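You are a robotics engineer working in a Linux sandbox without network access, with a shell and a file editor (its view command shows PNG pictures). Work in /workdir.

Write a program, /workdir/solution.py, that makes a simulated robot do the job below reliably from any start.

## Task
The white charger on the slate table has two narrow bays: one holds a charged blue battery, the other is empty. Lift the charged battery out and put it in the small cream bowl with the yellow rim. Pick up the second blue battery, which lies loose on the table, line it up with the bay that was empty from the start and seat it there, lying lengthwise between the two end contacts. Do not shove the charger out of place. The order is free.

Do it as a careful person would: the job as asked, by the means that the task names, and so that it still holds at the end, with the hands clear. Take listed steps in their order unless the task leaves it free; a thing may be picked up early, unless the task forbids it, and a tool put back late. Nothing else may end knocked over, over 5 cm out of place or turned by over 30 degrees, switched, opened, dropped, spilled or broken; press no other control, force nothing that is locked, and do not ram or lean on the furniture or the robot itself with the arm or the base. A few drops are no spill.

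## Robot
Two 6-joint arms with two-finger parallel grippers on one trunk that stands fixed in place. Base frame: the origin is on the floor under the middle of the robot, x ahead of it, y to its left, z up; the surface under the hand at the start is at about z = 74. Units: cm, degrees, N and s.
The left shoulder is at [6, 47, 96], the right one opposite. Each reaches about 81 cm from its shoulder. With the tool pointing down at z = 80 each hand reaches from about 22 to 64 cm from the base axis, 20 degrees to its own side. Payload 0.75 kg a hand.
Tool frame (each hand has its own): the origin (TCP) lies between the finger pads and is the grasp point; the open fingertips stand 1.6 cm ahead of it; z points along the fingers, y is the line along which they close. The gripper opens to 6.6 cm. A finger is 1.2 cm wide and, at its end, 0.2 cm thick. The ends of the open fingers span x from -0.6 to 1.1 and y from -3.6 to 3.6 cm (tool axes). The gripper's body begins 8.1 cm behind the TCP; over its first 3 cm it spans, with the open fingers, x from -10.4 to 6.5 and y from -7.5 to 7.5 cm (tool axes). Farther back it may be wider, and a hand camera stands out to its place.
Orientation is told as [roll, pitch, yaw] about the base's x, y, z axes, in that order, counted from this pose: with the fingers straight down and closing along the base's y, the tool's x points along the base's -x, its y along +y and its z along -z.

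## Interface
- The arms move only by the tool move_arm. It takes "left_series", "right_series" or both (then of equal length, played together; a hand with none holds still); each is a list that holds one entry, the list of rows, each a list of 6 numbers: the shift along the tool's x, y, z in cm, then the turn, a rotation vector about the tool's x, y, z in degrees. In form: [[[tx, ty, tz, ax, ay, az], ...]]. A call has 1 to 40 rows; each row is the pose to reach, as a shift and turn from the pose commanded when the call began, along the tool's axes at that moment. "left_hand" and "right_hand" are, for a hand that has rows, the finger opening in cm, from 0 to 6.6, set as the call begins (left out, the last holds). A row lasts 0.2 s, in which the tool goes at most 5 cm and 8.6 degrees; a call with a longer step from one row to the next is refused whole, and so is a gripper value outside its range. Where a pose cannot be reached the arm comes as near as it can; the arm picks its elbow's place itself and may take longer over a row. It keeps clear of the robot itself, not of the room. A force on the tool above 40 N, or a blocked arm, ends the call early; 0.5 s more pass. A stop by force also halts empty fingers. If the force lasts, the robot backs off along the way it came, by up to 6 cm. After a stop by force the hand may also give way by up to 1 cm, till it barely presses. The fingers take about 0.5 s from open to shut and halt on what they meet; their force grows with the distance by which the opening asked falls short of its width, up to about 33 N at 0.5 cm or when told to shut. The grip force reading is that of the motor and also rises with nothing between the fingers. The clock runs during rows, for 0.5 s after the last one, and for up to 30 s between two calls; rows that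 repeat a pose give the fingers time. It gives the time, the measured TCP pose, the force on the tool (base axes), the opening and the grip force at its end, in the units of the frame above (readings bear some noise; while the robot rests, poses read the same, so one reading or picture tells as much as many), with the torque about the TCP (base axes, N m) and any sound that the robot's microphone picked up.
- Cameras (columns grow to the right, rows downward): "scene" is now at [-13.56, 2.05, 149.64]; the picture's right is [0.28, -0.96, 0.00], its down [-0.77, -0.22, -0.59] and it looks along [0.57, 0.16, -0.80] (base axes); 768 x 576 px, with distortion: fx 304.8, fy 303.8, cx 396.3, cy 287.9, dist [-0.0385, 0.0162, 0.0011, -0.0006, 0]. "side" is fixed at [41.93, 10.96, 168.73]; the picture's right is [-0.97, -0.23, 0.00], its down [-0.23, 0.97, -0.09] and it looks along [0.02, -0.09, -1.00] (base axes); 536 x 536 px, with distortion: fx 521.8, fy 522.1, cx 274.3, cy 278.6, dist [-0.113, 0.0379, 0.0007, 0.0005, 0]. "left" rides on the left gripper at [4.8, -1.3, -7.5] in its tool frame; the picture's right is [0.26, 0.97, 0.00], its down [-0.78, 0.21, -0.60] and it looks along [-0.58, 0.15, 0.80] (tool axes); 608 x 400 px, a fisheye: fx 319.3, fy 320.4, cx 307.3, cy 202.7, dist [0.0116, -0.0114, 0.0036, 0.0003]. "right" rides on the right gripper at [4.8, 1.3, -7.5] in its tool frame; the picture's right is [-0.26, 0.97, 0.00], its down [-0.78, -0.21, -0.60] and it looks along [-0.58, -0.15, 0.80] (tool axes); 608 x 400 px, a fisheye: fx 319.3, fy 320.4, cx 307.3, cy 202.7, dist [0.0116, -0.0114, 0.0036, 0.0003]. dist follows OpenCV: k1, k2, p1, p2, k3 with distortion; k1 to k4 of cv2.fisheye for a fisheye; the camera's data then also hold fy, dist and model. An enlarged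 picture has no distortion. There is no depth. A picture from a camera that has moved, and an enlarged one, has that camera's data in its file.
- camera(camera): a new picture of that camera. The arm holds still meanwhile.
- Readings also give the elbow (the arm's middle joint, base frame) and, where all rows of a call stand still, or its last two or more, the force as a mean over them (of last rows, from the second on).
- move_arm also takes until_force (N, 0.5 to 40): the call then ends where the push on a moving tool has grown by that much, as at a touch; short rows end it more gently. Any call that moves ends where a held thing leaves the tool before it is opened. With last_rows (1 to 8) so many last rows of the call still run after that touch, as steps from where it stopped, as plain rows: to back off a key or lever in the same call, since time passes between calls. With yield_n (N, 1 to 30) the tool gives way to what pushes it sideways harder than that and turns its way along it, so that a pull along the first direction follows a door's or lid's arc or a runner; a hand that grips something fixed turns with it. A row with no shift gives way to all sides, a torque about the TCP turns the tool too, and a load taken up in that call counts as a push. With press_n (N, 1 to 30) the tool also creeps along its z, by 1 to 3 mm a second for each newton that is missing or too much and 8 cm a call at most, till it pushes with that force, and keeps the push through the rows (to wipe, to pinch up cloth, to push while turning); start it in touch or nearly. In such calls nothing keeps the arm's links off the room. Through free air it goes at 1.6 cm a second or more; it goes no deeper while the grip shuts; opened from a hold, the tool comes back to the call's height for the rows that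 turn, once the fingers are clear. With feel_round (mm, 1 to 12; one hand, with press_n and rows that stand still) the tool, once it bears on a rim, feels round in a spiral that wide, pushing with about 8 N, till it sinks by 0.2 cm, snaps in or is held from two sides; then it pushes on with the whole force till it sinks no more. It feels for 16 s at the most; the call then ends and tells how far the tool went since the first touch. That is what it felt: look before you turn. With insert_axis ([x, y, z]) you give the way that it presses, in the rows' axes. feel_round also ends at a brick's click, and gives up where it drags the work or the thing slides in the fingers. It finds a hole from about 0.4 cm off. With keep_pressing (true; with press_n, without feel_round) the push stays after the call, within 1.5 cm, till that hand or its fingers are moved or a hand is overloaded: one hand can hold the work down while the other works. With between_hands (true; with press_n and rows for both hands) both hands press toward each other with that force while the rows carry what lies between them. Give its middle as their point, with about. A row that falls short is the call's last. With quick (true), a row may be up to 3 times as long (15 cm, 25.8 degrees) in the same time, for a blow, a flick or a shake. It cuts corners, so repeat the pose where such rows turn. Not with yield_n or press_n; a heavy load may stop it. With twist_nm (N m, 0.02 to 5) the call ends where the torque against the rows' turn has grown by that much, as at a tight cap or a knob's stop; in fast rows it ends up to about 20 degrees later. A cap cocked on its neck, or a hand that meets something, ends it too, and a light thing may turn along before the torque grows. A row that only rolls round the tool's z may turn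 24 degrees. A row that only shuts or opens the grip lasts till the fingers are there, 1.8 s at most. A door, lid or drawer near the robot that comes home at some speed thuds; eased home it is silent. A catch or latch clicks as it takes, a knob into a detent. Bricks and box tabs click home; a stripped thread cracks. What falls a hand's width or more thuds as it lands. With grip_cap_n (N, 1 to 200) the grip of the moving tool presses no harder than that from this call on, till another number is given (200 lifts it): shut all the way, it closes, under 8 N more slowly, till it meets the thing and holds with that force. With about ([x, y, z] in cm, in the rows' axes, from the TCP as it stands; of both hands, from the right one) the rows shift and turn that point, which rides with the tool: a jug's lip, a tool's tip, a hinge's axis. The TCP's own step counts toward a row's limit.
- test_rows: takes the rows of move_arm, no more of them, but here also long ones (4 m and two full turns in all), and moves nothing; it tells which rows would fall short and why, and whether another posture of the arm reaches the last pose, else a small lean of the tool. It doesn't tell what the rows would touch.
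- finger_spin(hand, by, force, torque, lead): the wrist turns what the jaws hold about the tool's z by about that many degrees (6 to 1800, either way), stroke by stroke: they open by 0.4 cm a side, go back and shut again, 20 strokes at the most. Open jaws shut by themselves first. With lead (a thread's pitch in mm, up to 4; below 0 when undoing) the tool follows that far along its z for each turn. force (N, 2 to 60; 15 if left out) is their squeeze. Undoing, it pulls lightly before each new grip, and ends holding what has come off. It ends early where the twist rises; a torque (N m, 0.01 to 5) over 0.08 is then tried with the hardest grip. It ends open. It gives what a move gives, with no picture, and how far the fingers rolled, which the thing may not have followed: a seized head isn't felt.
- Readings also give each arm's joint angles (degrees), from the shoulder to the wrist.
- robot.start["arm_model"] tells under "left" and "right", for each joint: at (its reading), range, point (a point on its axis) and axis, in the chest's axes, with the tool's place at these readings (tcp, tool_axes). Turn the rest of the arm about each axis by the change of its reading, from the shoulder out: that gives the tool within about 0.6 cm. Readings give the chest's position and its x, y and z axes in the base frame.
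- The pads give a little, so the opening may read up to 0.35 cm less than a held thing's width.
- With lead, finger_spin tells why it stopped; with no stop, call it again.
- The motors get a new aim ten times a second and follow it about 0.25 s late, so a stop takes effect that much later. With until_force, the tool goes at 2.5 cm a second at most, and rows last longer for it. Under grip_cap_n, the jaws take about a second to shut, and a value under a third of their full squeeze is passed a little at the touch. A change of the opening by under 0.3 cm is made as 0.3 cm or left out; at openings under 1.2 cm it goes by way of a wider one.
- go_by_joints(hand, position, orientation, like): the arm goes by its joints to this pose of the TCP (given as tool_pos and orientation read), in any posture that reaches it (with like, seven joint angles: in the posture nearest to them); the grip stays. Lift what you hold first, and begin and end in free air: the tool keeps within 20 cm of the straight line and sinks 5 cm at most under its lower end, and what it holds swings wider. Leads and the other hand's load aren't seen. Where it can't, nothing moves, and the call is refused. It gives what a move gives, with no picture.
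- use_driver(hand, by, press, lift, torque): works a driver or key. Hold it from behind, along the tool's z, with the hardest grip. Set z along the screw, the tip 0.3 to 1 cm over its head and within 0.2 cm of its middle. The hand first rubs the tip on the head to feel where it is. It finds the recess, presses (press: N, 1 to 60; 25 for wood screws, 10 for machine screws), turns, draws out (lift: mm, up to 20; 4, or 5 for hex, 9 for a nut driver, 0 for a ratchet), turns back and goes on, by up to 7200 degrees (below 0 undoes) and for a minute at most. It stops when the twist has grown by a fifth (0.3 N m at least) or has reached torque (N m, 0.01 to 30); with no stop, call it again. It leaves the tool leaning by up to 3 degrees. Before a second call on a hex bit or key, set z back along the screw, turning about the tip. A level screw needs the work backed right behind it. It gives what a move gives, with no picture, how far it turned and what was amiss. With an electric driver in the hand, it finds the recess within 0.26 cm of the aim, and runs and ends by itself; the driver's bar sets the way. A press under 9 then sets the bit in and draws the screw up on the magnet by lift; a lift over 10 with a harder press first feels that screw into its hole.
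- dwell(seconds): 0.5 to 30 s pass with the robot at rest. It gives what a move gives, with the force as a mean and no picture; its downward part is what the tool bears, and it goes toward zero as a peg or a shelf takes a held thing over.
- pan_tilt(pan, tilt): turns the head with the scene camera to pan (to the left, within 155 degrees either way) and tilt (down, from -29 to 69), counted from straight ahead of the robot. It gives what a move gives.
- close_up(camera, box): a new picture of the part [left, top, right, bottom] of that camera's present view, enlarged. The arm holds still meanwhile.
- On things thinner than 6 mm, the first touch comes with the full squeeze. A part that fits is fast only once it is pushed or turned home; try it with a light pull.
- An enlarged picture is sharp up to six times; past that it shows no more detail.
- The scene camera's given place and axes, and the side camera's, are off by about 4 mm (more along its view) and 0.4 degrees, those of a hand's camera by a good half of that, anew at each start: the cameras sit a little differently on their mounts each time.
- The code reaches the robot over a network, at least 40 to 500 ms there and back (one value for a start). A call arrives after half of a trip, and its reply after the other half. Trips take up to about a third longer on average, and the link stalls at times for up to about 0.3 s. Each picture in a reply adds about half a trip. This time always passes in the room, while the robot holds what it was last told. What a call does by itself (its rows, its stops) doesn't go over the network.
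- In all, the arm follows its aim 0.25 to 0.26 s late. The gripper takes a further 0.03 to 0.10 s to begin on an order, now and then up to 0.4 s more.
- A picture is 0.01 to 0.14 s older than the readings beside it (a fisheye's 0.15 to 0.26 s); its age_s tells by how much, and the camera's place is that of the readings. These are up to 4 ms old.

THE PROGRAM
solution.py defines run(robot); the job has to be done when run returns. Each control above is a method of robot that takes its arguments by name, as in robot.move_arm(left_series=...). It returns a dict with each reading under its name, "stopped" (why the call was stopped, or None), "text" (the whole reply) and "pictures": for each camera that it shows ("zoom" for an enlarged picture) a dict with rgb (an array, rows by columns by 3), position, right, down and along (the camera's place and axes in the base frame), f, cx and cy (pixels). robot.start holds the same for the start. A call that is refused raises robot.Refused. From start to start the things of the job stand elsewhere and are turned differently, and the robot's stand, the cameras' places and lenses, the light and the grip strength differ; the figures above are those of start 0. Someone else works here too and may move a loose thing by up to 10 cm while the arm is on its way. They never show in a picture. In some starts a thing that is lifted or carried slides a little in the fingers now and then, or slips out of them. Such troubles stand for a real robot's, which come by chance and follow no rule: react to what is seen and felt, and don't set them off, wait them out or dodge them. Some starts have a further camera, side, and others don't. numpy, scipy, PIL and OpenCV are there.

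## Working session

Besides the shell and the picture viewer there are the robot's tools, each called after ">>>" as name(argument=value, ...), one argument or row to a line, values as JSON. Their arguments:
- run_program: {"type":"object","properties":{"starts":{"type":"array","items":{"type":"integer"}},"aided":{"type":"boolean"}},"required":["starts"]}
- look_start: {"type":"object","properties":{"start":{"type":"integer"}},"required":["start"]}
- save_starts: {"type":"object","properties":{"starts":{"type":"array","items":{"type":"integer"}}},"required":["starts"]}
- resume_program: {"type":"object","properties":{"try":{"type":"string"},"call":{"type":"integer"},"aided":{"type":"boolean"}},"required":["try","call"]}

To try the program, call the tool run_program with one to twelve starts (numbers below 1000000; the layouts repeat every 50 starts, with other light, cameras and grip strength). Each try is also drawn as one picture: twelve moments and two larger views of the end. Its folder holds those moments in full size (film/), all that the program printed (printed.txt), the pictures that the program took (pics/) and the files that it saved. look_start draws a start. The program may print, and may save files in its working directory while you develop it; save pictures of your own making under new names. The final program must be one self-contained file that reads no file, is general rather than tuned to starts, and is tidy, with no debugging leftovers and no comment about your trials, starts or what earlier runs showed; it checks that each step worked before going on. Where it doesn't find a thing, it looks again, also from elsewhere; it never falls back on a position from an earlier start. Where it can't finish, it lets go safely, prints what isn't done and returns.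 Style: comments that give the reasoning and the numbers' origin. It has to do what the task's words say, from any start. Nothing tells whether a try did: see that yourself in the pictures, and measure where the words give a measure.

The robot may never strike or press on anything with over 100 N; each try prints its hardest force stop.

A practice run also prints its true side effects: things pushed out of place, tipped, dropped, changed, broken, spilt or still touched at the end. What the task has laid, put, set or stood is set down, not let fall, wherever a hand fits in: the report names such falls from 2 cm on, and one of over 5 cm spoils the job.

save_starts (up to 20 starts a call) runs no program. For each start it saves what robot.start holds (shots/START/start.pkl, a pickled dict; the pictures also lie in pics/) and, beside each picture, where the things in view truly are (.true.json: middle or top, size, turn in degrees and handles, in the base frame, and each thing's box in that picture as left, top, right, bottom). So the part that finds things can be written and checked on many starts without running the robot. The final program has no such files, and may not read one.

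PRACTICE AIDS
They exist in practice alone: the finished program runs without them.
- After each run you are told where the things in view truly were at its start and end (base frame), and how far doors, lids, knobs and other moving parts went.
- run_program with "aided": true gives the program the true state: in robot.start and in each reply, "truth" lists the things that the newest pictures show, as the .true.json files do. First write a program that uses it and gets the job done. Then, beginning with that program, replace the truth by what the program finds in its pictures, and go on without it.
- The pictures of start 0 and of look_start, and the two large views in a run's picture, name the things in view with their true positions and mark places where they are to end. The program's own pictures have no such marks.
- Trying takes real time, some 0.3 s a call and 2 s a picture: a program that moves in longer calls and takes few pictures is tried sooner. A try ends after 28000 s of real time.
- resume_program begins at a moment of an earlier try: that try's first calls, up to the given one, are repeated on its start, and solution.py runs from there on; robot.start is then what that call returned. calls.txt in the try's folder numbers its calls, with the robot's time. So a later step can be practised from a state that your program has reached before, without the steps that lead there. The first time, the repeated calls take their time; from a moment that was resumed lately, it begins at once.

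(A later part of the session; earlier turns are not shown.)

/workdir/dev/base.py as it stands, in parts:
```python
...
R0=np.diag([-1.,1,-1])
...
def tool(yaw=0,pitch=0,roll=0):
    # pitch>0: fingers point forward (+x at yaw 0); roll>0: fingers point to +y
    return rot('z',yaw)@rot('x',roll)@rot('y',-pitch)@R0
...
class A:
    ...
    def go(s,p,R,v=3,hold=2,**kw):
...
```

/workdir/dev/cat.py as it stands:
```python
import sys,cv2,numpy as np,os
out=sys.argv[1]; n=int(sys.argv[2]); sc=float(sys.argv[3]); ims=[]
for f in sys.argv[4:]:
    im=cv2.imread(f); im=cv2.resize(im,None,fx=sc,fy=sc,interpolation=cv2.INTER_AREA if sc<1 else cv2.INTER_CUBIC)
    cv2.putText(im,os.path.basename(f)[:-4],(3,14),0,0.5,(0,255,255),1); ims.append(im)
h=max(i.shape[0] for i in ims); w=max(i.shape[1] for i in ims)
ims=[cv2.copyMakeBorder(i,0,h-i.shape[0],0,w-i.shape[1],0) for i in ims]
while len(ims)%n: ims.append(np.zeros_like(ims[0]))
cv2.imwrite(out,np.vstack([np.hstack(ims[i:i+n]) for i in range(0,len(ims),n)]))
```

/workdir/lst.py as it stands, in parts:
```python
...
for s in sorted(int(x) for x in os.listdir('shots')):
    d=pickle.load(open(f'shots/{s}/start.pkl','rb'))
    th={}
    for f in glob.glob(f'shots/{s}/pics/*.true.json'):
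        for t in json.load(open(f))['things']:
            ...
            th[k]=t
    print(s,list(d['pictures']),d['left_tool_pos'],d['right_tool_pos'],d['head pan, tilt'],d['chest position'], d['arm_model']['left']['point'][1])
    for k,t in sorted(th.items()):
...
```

View /workdir/dev/a.png

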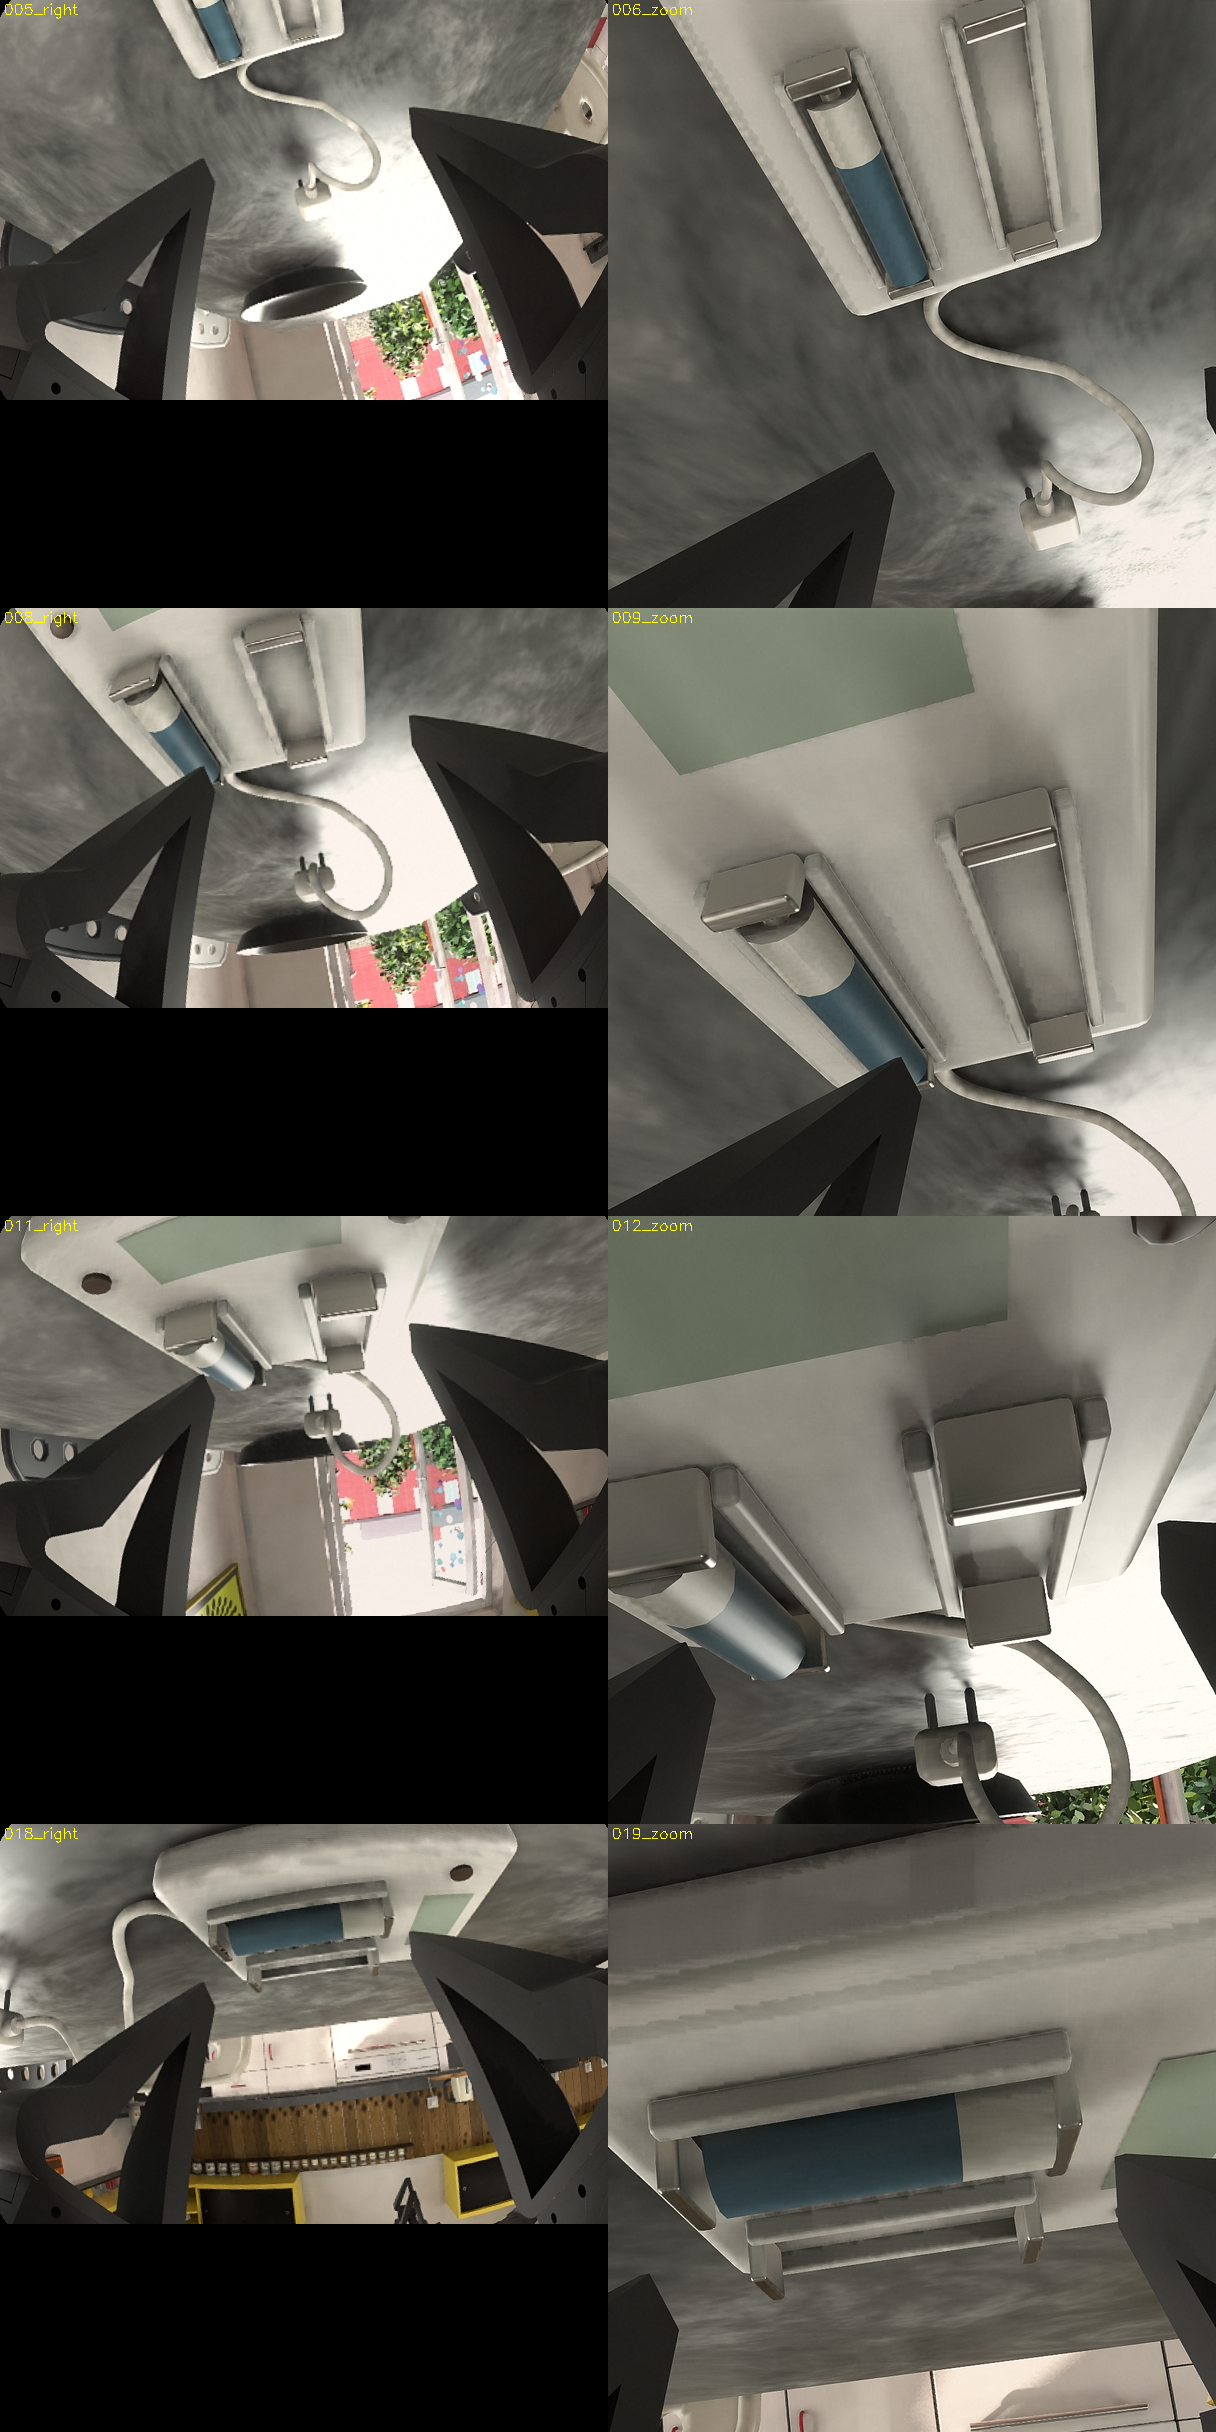

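```bash
cd /workdir; cat > dev/u.py <<'E'
import json,cv2,numpy as np
def load(f):
    f=f[:-4] if f.endswith('.png') else f
    c=json.load(open(f+'.json'))
    for k in ('position','right','down','along','dist'):
        if k in c: c[k]=np.array(c[k],float)
    c['rgb']=cv2.imread(f+'.png')[:,:,::-1].copy()
    return c
def project(c,P):
    d=np.asarray(P,float)-c['position']; x,y,z=d@c['right'],d@c['down'],d@c['along']
    fy=c.get('fy',c['f'])
    if c.get('model')=='fisheye':
        r=np.hypot(x,y)+1e-12; t=np.arctan2(r,z); k=c['dist']; td=t*(1+k[0]*t**2+k[1]*t**4+k[2]*t**6+k[3]*t**8)
        return np.stack([c['cx']+c['f']*td*x/r,c['cy']+fy*td*y/r],-1)
    x=x/z;y=y/z
    if 'dist' in c:
        k=c['dist']; r2=x*x+y*y; g=1+k[0]*r2+k[1]*r2**2+k[4]*r2**3
        x,y=x*g+2*k[2]*x*y+k[3]*(r2+2*x*x),y*g+k[2]*(r2+2*y*y)+2*k[3]*x*y
    return np.stack([c['cx']+c['f']*x,c['cy']+fy*y],-1)
def top(c,x0,y0,z,half,ppc):
    n=int(2*half*ppc); a=(np.arange(n)+.5)/ppc-half
    X,Y=np.meshgrid(x0-a,y0-a,indexing='ij')
    uv=project(c,np.stack([X,Y,np.full_like(X,z)],-1)).astype(np.float32)
    return cv2.remap(c['rgb'],uv[...,0],uv[...,1],cv2.INTER_CUBIC)
E
python3 - <<'E'
import sys; sys.path.insert(0,'dev')
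from u import *
ims=[]
for f in ('008','006'):
    c=load(f'runs/003_start0/pics/{f}_zoom')
    im=top(c,49.65,0,76,7.5,50)[:,:,::-1].copy()
    for i in range(0,751,50):
        for j in range(0,751,50): cv2.circle(im,(i+25,j+25),1,(0,0,255),-1)
    ims.append(im)
cv2.imwrite('dev/a.png',np.hstack(ims))
E
P=runs/004_start3/pics; python3 dev/cat.py dev/b.png 3 0.8 $P/023_zoom.png $P/027_zoom.png $P/032_zoom.png $P/029_zoom.png $P/035_zoom.png $P/026_right.png
```

```text
(no output)
```

View /workdir/dev/a.png

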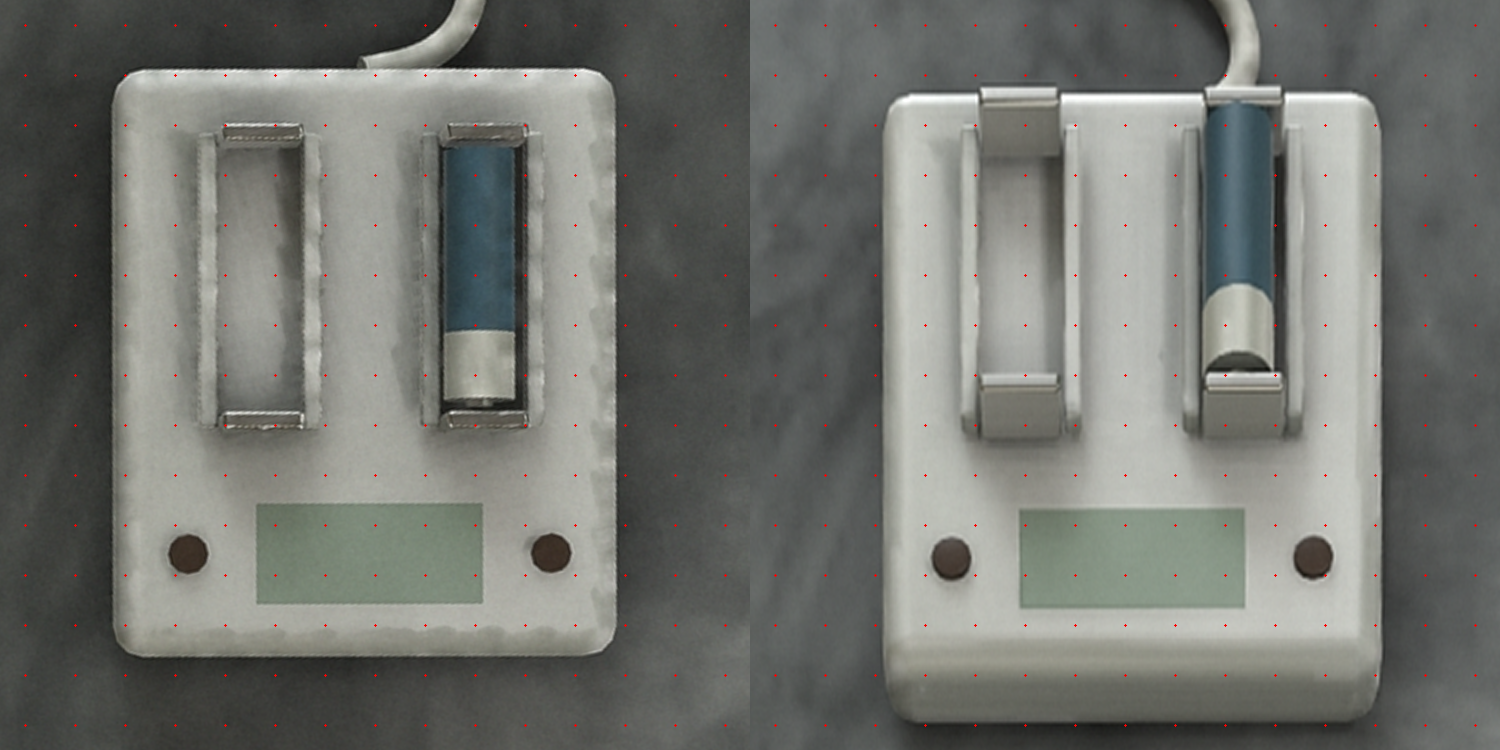

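View /workdir/dev/b.png

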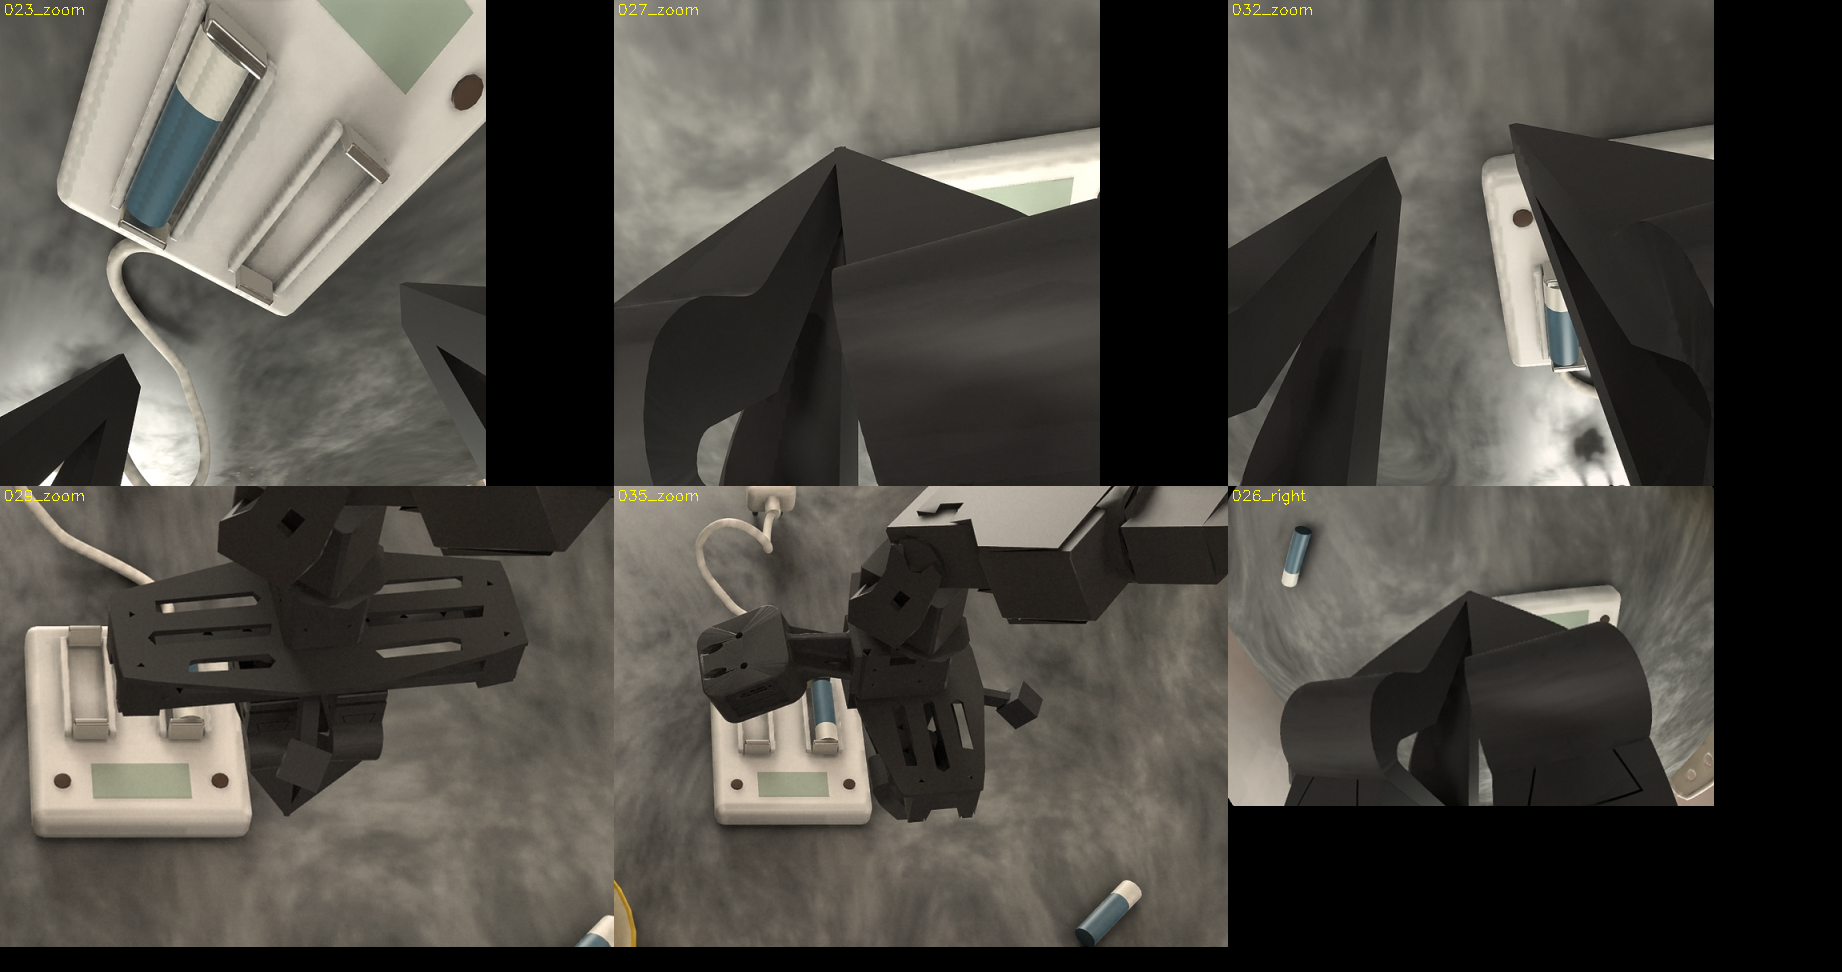

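```bash
cd /workdir; cat dev/base.py > solution.py; cat >> solution.py <<'E'
def run(robot):
    T={t['name']:t for t in robot.start['truth']}
    b=np.array(T['left charger bay']['top'])
    L=A(robot,'left');R=A(robot,'right')
    L.go([36,36,105],R0)
    log=[]
    def rec(o,tag):
        log.append(dict(tag=tag,p=R.p.copy(),R=R.R.copy(),o={k:v for k,v in o.items() if k not in('pictures','text')}))
    def pic():
        o=robot.camera(camera='right'); log[-1]['pic']=o['pictures']['right']; log[-1]['opic']={k:v for k,v in o.items() if k not in('pictures','text')}
    Rt=tool(0,28,10)
    p0=b+[-3,-1,7.5]
    rec(R.go(p0+[0,0,5],Rt),'go'); rec(R.go(p0,Rt),'go'); pic()
    for ax in range(3):
        for sg in (1,-1,-1,1):
            for k in range(5):
                d=np.zeros(3); d[ax]=sg*0.4
                rec(R.go(R.p+d,Rt,hold=1),f'step{ax}')
                if k in (2,4): pic()
    rec(R.go(p0+[0,0,3],Rt),'up')
    for k in range(6): rec(robot.dwell(seconds=2),'dwell')
    pic()
    rng=np.random.default_rng(0)
    for k in range(24):
        rec(R.go(p0+rng.uniform(-1.5,1.5,3),Rot.from_rotvec(rng.uniform(-3,3,3),degrees=True).as_matrix()@Rt),'rand')
        if k%2: pic()
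    for P,Rr in ((b+[-8,-2,12],tool(0,15,10)),(b+[-3,-4,9],tool(25,25,0)),(b+[-3,0,8],tool(-20,35,20)),(b+[-12,-5,14],tool(0,0,0))):
        rec(R.go(P,Rr),'far'); pic()
    pickle.dump(dict(log=log,model=robot.start['arm_model'],truth=robot.start['truth']),open('log.pkl','wb'))
E
```

```text
(no output)
```

>>> run_program(
  starts=[1,9],
  aided=true,
)

```text
start 1: the program ran to its end; ended at 195 s after 140 calls; force stops 0; side effects: none; picture: runs/005_start1/film.png
truly, at the start (base frame, cm): rechargeable cell middle [46.2, -7.1, 76.7], turned -90.0 degrees; small mixing bowl middle [35.8, 13.7, 76.8], turned 170.0 degrees; rechargeable cell middle [39.6, -27.8, 74.7], turned 141.0 degrees; left charger bay top [46.2, -2.8, 76.0], turned -90.0 degrees; cell charger middle [44.6, -5.0, 75.6], turned -90.0 degrees; cell charger cord middle [57.6, -3.4, 77.2]; cell charger plug middle [68.0, -5.0, 76.1], turned -90.0 degrees
truly, at the end (base frame, cm): rechargeable cell middle [46.2, -7.1, 76.7], turned -90.0 degrees; small mixing bowl middle [35.8, 13.7, 76.8], turned 170.0 degrees; rechargeable cell middle [39.6, -27.8, 74.7], turned 141.0 degrees; left charger bay top [46.2, -2.8, 76.0], turned -90.0 degrees; cell charger middle [44.6, -5.0, 75.6], turned -90.0 degrees; cell charger cord middle [57.6, -3.4, 77.2]; cell charger plug middle [68.0, -5.0, 76.1], turned -90.0 degrees
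6.59 [55.1, 37.4, 0.0, 87.7, -33.0, 34.7, 80.5] 155.2
cmd [42.3  -2.47 83.1 ] err [ 0.21 -0.38  0.27] [-0.5 -0.8 -0.2] F [-8.5, -15.3, 3.0] None 6.59 [56.7, 39.1, 0.0, 80.1, -28.2, 42.0, 74.3] 156.8
cmd [43.02 -2.44 83.5 ] err [-0.03 -0.36 -0.11] [-1.2 -0.4 -0.3] F [-6.0, -8.1, 2.4] None 6.59 [56.0, 39.1, 0.0, 80.1, -26.9, 40.6, 72.8] 159.2
cmd [44.55 -3.92 84.27] err [ 0.07 -0.18 -0.95] [-1.3  0.3 -0.1] F [8.1, 13.0, -1.6] None 6.59 [53.6, 39.0, 0.0, 80.3, -26.0, 39.7, 71.3] 160.8
cmd [42.94 -3.1  84.13] err [ 0.12 -0.59 -1.74] [-1.9  0.6 -0.1] F [11.5, 16.5, -6.5] None 6.59 [55.6, 38.1, 0.0, 85.3, -32.4, 34.8, 80.1] 163.3
cmd [44.48 -2.4  82.04] err [ 0.08 -0.17  0.28] [-0.4 -0.4  0.2] F [-12.0, -15.7, 2.8] None 6.59 [53.2, 41.1, 0.0, 78.2, -20.7, 37.2, 67.3] 165.0
cmd [42.15 -2.38 84.67] err [ 0.19 -0.39 -1.8 ] [-1.7  0.4 -0.1] F [13.4, 16.7, -8.2] None 6.59 [57.0, 39.1, 0.0, 81.5, -29.6, 39.9, 80.8] 167.6
cmd [44.11 -2.53 82.8 ] err [ 0.05 -0.23  0.1 ] [-0.6 -0.3 -0.1] F [-10.5, -15.4, 3.1] None 6.59 [54.9, 40.2, 0.0, 79.5, -27.7, 38.4, 73.3] 169.2
cmd [41.82 -3.1  83.84] err [ 0.06 -0.39 -1.36] [-1.4  0.5  0.1] F [-2.4, -6.1, -3.4] None 6.59 [57.4, 40.3, 0.0, 79.1, -28.4, 46.0, 79.2] 171.6
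cmd [43.97 -3.76 84.79] err [-0.14 -0.19 -1.1 ] [-1.3  0.   0. ] F [-6.8, -8.7, -2.5] None 6.59 [55.1, 40.2, 0.0, 76.7, -26.2, 46.9, 74.6] 173.2
cmd [42.73 -4.01 84.9 ] err [ 0.27 -0.37 -1.9 ] [-2.3  0.9 -0.3] F [12.0, 17.6, -6.5] None 6.59 [55.9, 38.0, 0.0, 83.3, -31.3, 40.5, 80.4] 175.7
cmd [44.36 -4.62 82.37] err [ 0.04 -0.22  0.15] [-0.3 -0.4 -0.2] F [-10.9, -13.4, 3.2] None 6.59 [53.7, 38.9, 0.0, 82.5, -28.7, 38.6, 75.1] 177.5
cmd [44.13 -3.62 82.87] err [ 0.18 -0.21  0.16] [-0.3 -0.5  0. ] F [-11.2, -14.3, 1.4] None 6.59 [53.8, 39.6, 0.0, 79.7, -25.0, 40.2, 71.7] 179.8
cmd [44.58 -4.19 83.66] err [-0.1  -0.16 -0.7 ] [-1.2  0.2  0.3] F [-3.4, -3.9, -2.1] None 6.59 [53.5, 39.5, 0.0, 79.6, -24.9, 41.3, 73.9] 181.4
cmd [38.2 -4.8 88. ] err [ 0.14 -0.23 -1.71] [-1.7  0.3 -0.2] F [11.9, 16.0, -5.2] None 6.59 [55.1, 31.5, 0.0, 84.3, -9.7, 49.6, 61.8] 184.2
cmd [43.2 -6.8 85. ] err [0.1  0.19 0.56] [ 0.1 -0.6 -0.1] F [0.7, 1.6, 6.4] None 6.59 [51.3, 32.1, 0.0, 87.2, -18.0, 39.0, 38.2] 187.2
cmd [43.2 -2.8 84. ] err [ 0.17 -0.35  0.2 ] [-0.3 -0.5 -0. ] F [-8.1, -15.8, 3.7] None 6.59 [60.0, 39.6, 0.0, 82.3, -49.3, 43.7, 118.8] 190.9
cmd [34.2 -7.8 90. ] err [-0.16 -0.32 -1.83] [-2.2  0.7  0. ] F [0.7, 1.4, -8.8] None 6.59 [54.5, 31.2, 0.0, 79.3, -0.7, 71.9, 54.6] 194.5

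start 9: the program ran to its end; ended at 162 s after 140 calls; force stops 0; side effects: none; picture: runs/005_start9/film.png
truly, at the start (base frame, cm): rechargeable cell middle [51.3, -7.1, 76.7], turned -90.0 degrees; small mixing bowl middle [37.8, 21.7, 76.8], turned -127.0 degrees; rechargeable cell middle [47.8, -29.8, 74.7], turned -18.0 degrees; left charger bay top [51.2, -2.8, 76.0], turned -90.0 degrees; cell charger middle [49.7, -5.0, 75.6], turned -90.0 degrees; cell charger cord middle [62.6, -3.4, 77.2]
truly, at the end (base frame, cm): rechargeable cell middle [51.3, -7.1, 76.7], turned -90.0 degrees; small mixing bowl middle [37.8, 21.7, 76.8], turned -127.0 degrees; rechargeable cell middle [47.8, -29.8, 74.7], turned -18.0 degrees; left charger bay top [51.2, -2.8, 76.0], turned -90.0 degrees; cell charger middle [49.7, -5.0, 75.6], turned -90.0 degrees; cell charger cord middle [62.6, -3.4, 77.2]; cell charger plug middle [73.0, -5.0, 76.1], turned -90.0 degrees
-1.9] None 6.6 [50.6, 42.5, 0.0, 77.9, -26.9, 36.1, 70.5] 129.0
cmd [47.3  -2.47 83.1 ] err [ 0.07 -0.2   0.2 ] [ 0.2 -0.1 -0.2] F [-12.9, -19.2, 1.3] None 6.6 [52.2, 44.6, 0.0, 69.7, -23.0, 44.4, 65.3] 130.4
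cmd [48.02 -2.44 83.5 ] err [-0.19 -0.19 -0.17] [-0.5  0.3 -0.2] F [-11.0, -14.0, 1.2] None 6.6 [51.4, 44.6, 0.0, 69.5, -21.3, 43.2, 63.6] 132.4
cmd [49.55 -3.92 84.27] err [-0.12 -0.18 -1.05] [-0.6  0.8  0. ] F [11.3, 13.9, -1.8] None 6.6 [49.1, 44.6, 0.0, 69.8, -20.5, 42.3, 62.2] 133.8
cmd [47.94 -3.1  84.13] err [-0.15 -0.42 -1.85] [-1.4  1.3 -0.2] F [14.8, 18.6, -6.0] None 6.6 [51.1, 43.2, 0.0, 75.4, -25.6, 36.9, 69.9] 135.7
cmd [49.48 -2.4  82.04] err [-0.18 -0.04  0.32] [ 0.2 -0.   0.2] F [-16.8, -17.5, 2.1] None 6.6 [49.0, 46.9, 0.0, 67.0, -15.4, 41.1, 58.8] 137.1
cmd [47.15 -2.38 84.67] err [-0.01 -0.24 -1.76] [-1.1  1.   0.2] F [14.1, 17.6, -7.0] None 6.6 [52.2, 44.2, 0.0, 71.4, -23.6, 42.1, 70.9] 139.2
cmd [49.11 -2.53 82.8 ] err [-0.11 -0.02  0.25] [ 0.   0.1 -0.2] F [-9.6, -8.1, 3.5] None 6.6 [50.5, 45.7, 0.0, 68.5, -22.0, 41.4, 64.1] 140.6
cmd [46.82 -3.1  83.84] err [ 0.02 -0.1  -1.32] [-0.5  0.8 -0.1] F [10.7, 14.3, -3.1] None 6.6 [52.9, 45.7, 0.0, 68.5, -24.3, 48.2, 71.2] 142.6
cmd [48.97 -3.76 84.79] err [-0.27  0.07 -0.48] [-0.4  0.6 -0.1] F [-11.0, -13.5, -2.6] None 6.6 [50.7, 45.6, 0.0, 64.9, -21.3, 50.6, 66.2] 144.0
cmd [47.73 -4.01 84.9 ] err [-0.05 -0.12 -1.79] [-1.5  1.4 -0.4] F [15.3, 19.2, -5.9] None 6.6 [51.5, 43.1, 0.0, 73.2, -25.9, 42.7, 71.5] 145.9
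cmd [49.36 -4.62 82.37] err [-0.28 -0.03  0.27] [ 0.1  0.2 -0.1] F [-13.7, -14.9, 3.7] None 6.6 [49.4, 44.2, 0.0, 71.8, -22.7, 41.7, 65.4] 147.5
cmd [49.13 -3.62 82.87] err [-0.07 -0.12  0.3 ] [ 0.3  0.2 -0.2] F [-15.0, -18.7, 1.4] None 6.6 [49.5, 45.0, 0.0, 68.8, -19.6, 43.6, 63.1] 149.4
cmd [49.58 -4.19 83.66] err [-0.23 -0.03 -0.54] [-0.3  0.4  0.2] F [-1.0, -1.8, -1.0] None 6.6 [49.1, 45.0, 0.0, 68.8, -19.8, 44.1, 65.3] 150.8
cmd [43.2 -4.8 88. ] err [ 0.01 -0.12 -1.59] [-1.1  0.9 -0.2] F [15.1, 16.6, -4.3] None 6.6 [50.4, 37.0, 0.0, 74.2, -6.6, 53.3, 55.1] 153.0
cmd [48.2 -6.8 85. ] err [0.08 0.34 0.81] [ 0.7  0.1 -0.3] F [2.9, 3.2, 4.7] None 6.6 [46.8, 37.8, 0.0, 76.1, -12.8, 43.1, 29.8] 155.5
cmd [48.2 -2.8 84. ] err [-0.02 -0.18  0.15] [ 0.3  0.1 -0. ] F [-11.3, -17.9, 3.2] None 6.6 [55.2, 44.3, 0.0, 73.1, -44.1, 43.4, 109.5] 158.7
cmd [39.2 -7.8 90. ] err [-0.2  -0.25 -1.64] [-1.6  1.1 -0.1] F [-2.8, -2.8, -6.8] None 6.6 [49.8, 37.0, 0.0, 68.5, -0.1, 76.4, 49.8] 161.8
```

```bash
cd /workdir; cat > dev/kin.py <<'E'
import numpy as np
from scipy.spatial.transform import Rotation as Rot
R0=np.diag([-1.,1,-1])
def ori2R(o): return Rot.from_euler('xyz',o,degrees=True).as_matrix()@R0
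J6=[0,1,3,4,5,6]
class Kin:
    def __init__(s,m,chest=(0,0,96)):
        s.q0=np.array(m['at'])[J6]; s.pt=np.array(m['point'])[J6]+chest; s.ax=np.array(m['axis'])[J6]; s.ax/=np.linalg.norm(s.ax,axis=1)[:,None]
        s.tcp=np.array(m['tcp'])+chest; s.R=Rot.from_matrix(np.array(m['tool_axes']).T).as_matrix()
    def fk(s,q):
        R=np.eye(3);t=np.zeros(3);A=[];P=[]
        for i in range(6):
            A.append(R@s.ax[i]);P.append(R@s.pt[i]+t)
            r=Rot.from_rotvec(s.ax[i]*np.radians(q[i]-s.q0[i])).as_matrix()
            t=R@(s.pt[i]-r@s.pt[i])+t; R=R@r
        p=R@s.tcp+t; A=np.array(A);P=np.array(P)
        J=np.vstack([np.cross(A,p-P).T*np.pi/180,A.T])
        return p,R@s.R,J
    def ik(s,p,R,q):
        q=np.array(q,float)
        for _ in range(30):
            a,b,J=s.fk(q); e=np.r_[p-a,Rot.from_matrix(R@b.T).as_rotvec(degrees=True)]
            q+=np.linalg.solve(J,e)
            if np.abs(e).max()<1e-5: break
        return q
E
cat > dev/an1.py <<'E'
import sys,pickle; sys.path.insert(0,'dev')
from kin import *
np.set_printoptions(precision=2,suppress=True,linewidth=200)
d=pickle.load(open(sys.argv[1]+'/log.pkl','rb')); K=Kin(d['model']['right'])
prev=None;rows=[]
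for l in d['log']:
    o=l['o']; q=np.array(o['right_joint angles'])[J6]
    p,R,J=K.fk(q)
    qm=K.ik(np.array(o['right_tool_pos']),ori2R(o['right_orientation']),q); qc=K.ik(l['p'],l['R'],q)
    F=np.r_[o.get('right_mean force',o['right_ft_force']),o['right_moment']]
    tau=J[:3].T@F[:3]*180/np.pi/100+J[3:].T@F[3:]
    rows.append((l['tag'],qc,qm,tau,p-o['right_tool_pos'],q))
pickle.dump(rows,open('dev/rows.pkl','wb'))
print('fk err',np.abs([r[4] for r in rows]).max(0), np.std([r[2]-r[5] for r in rows],0))
import cv2
W=1500;im=np.full((6*170,W,3),255,np.uint8)
qc=np.array([r[1] for r in rows]);qm=np.array([r[2] for r in rows]);tau=np.array([r[3] for r in rows])
n=93
for j in range(6):
    lo=min(qc[1:n,j].min(),qm[1:n,j].min());hi=max(qc[1:n,j].max(),qm[1:n,j].max())
    for arr,c in((qc,(0,0,255)),(qm,(255,0,0))):
        pts=np.array([(10+i*11,j*170+160-(arr[i,j]-lo)/(hi-lo)*150) for i in range(1,n)],np.int32); cv2.polylines(im,[pts],False,c,1,cv2.LINE_AA)
    e=(qc-qm)[:,j]; t=tau[:,j]
    for i in range(len(e)): cv2.circle(im,(int(1100+(e[i]-e.min())/np.ptp(e)*350),int(j*170+160-(t[i]-t.min())/np.ptp(t)*150)),2,(0,100,0),-1)
    cv2.putText(im,f'{j}: range {hi-lo:.1f} lag {e.min():.2f}..{e.max():.2f} tau {t.min():.2f}..{t.max():.2f}',(10,j*170+15),0,0.5,(0,0,0),1)
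    print(j,np.percentile(e,[0,10,90,100]),np.percentile(t,[0,10,90,100]))
cv2.imwrite('dev/a.png',im)
E
python3 dev/an1.py runs/005_start9; python3 dev/an1.py runs/005_start1
```

```text
fk err [0.07 0.07 0.1 ] [0.03 0.05 0.07 0.06 0.06 0.07]
0 [-0.27 -0.13  0.19  0.3 ] [-2.27 -1.29  1.19  2.11]
1 [-2.37 -1.94  0.61  0.8 ] [-4.25 -2.23  3.15  4.6 ]
2 [-0.82 -0.65  0.61  1.39] [-5.67 -5.18  5.75  6.06]
3 [-0.72 -0.58 -0.09  0.36] [-0.39 -0.27  0.37  0.69]
4 [-1.08 -0.33  0.27  0.48] [-4.4  -3.55  3.62  3.95]
5 [-0.64 -0.1   0.55  0.75] [-0.09 -0.05  0.08  0.13]
fk err [0.06 0.07 0.07] [0.03 0.04 0.06 0.06 0.07 0.06]
0 [-0.52 -0.17  0.26  0.35] [-2.27 -1.28  1.27  1.89]
1 [-2.65 -2.09  0.35  0.68] [-3.3  -2.21  2.79  4.84]
2 [-0.69 -0.31  0.64  1.33] [-5.06 -4.59  4.97  5.45]
3 [0.06 0.35 0.86 1.35] [-0.39 -0.29  0.42  0.72]
4 [-1.06 -0.79 -0.14  0.17] [-3.77 -3.11  2.98  3.28]
5 [-0.99 -0.5   0.24  0.51] [-0.12 -0.06  0.08  0.12]
```

View /workdir/dev/a.png

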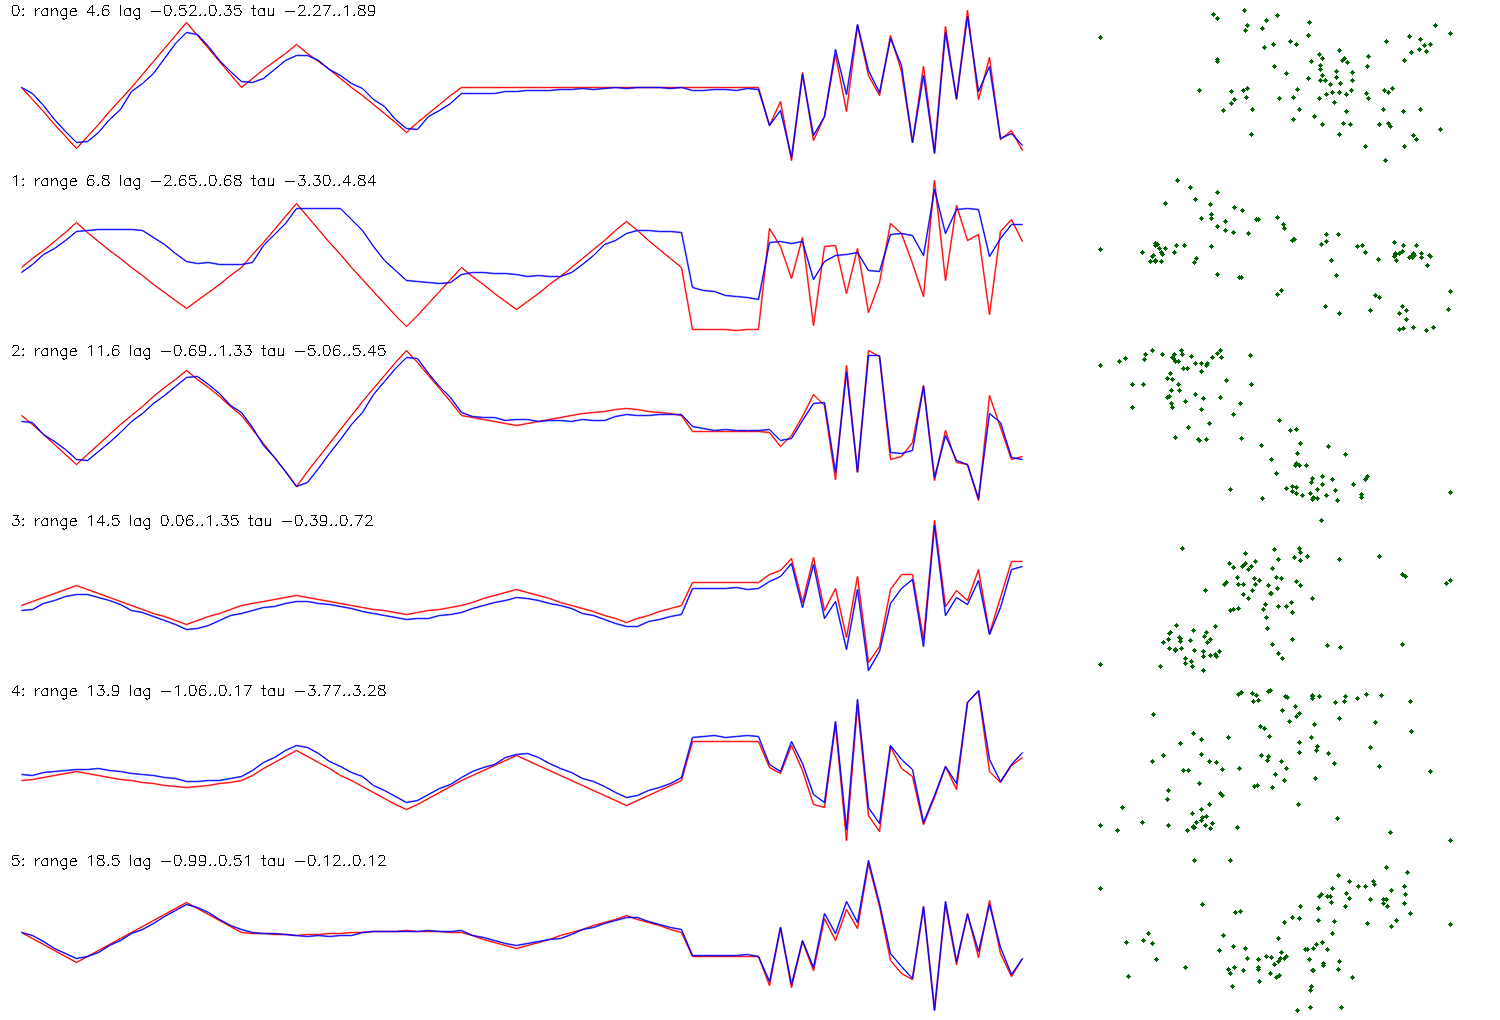

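```bash
cd /workdir; cat > dev/m2.py <<'E'
import sys,pickle,json,glob; sys.path.insert(0,'dev')
from u import *
def truth(s):
    th={}
    for f in glob.glob(f'shots/{s}/pics/*.true.json'):
        for t in json.load(open(f))['things']: th[(t['name'],tuple(t.get('centre',t.get('top'))))]=t
    return list(th.values())
if __name__=='__main__':
  ims=[]
  for s in range(40):
    d=pickle.load(open(f'shots/{s}/start.pkl','rb')); T=truth(s)
    ch=[t for t in T if t['name']=='cell charger'][0]['centre']; bo=[t for t in T if 'bowl' in t['name']][0]['centre']; ce=[t for t in T if t['name'].startswith('rech') and t['centre'][2]<75][0]['centre']
    P=d['pictures']
    a=np.hstack([top(P['scene'],ch[0],ch[1],76,8,5),top(P['scene'],bo[0],bo[1],79,10,4),top(P['scene'],ce[0],ce[1],74.7,5,8)])
    b=np.hstack([top(P['right'],ch[0],ch[1],76,8,5),top(P['left'],bo[0],bo[1],79,10,4),top(P['right'],ce[0],ce[1],74.7,5,8)])
    im=np.vstack([a,b])[:,:,::-1].copy(); cv2.putText(im,str(s),(2,12),0,0.45,(0,255,255),1); ims.append(cv2.copyMakeBorder(im,1,1,1,1,0))
  cv2.imwrite('dev/a.png',np.vstack([np.hstack(ims[i:i+7]) for i in range(0,35,7)]))
E
python3 dev/m2.py
```

```text
(no output)
```

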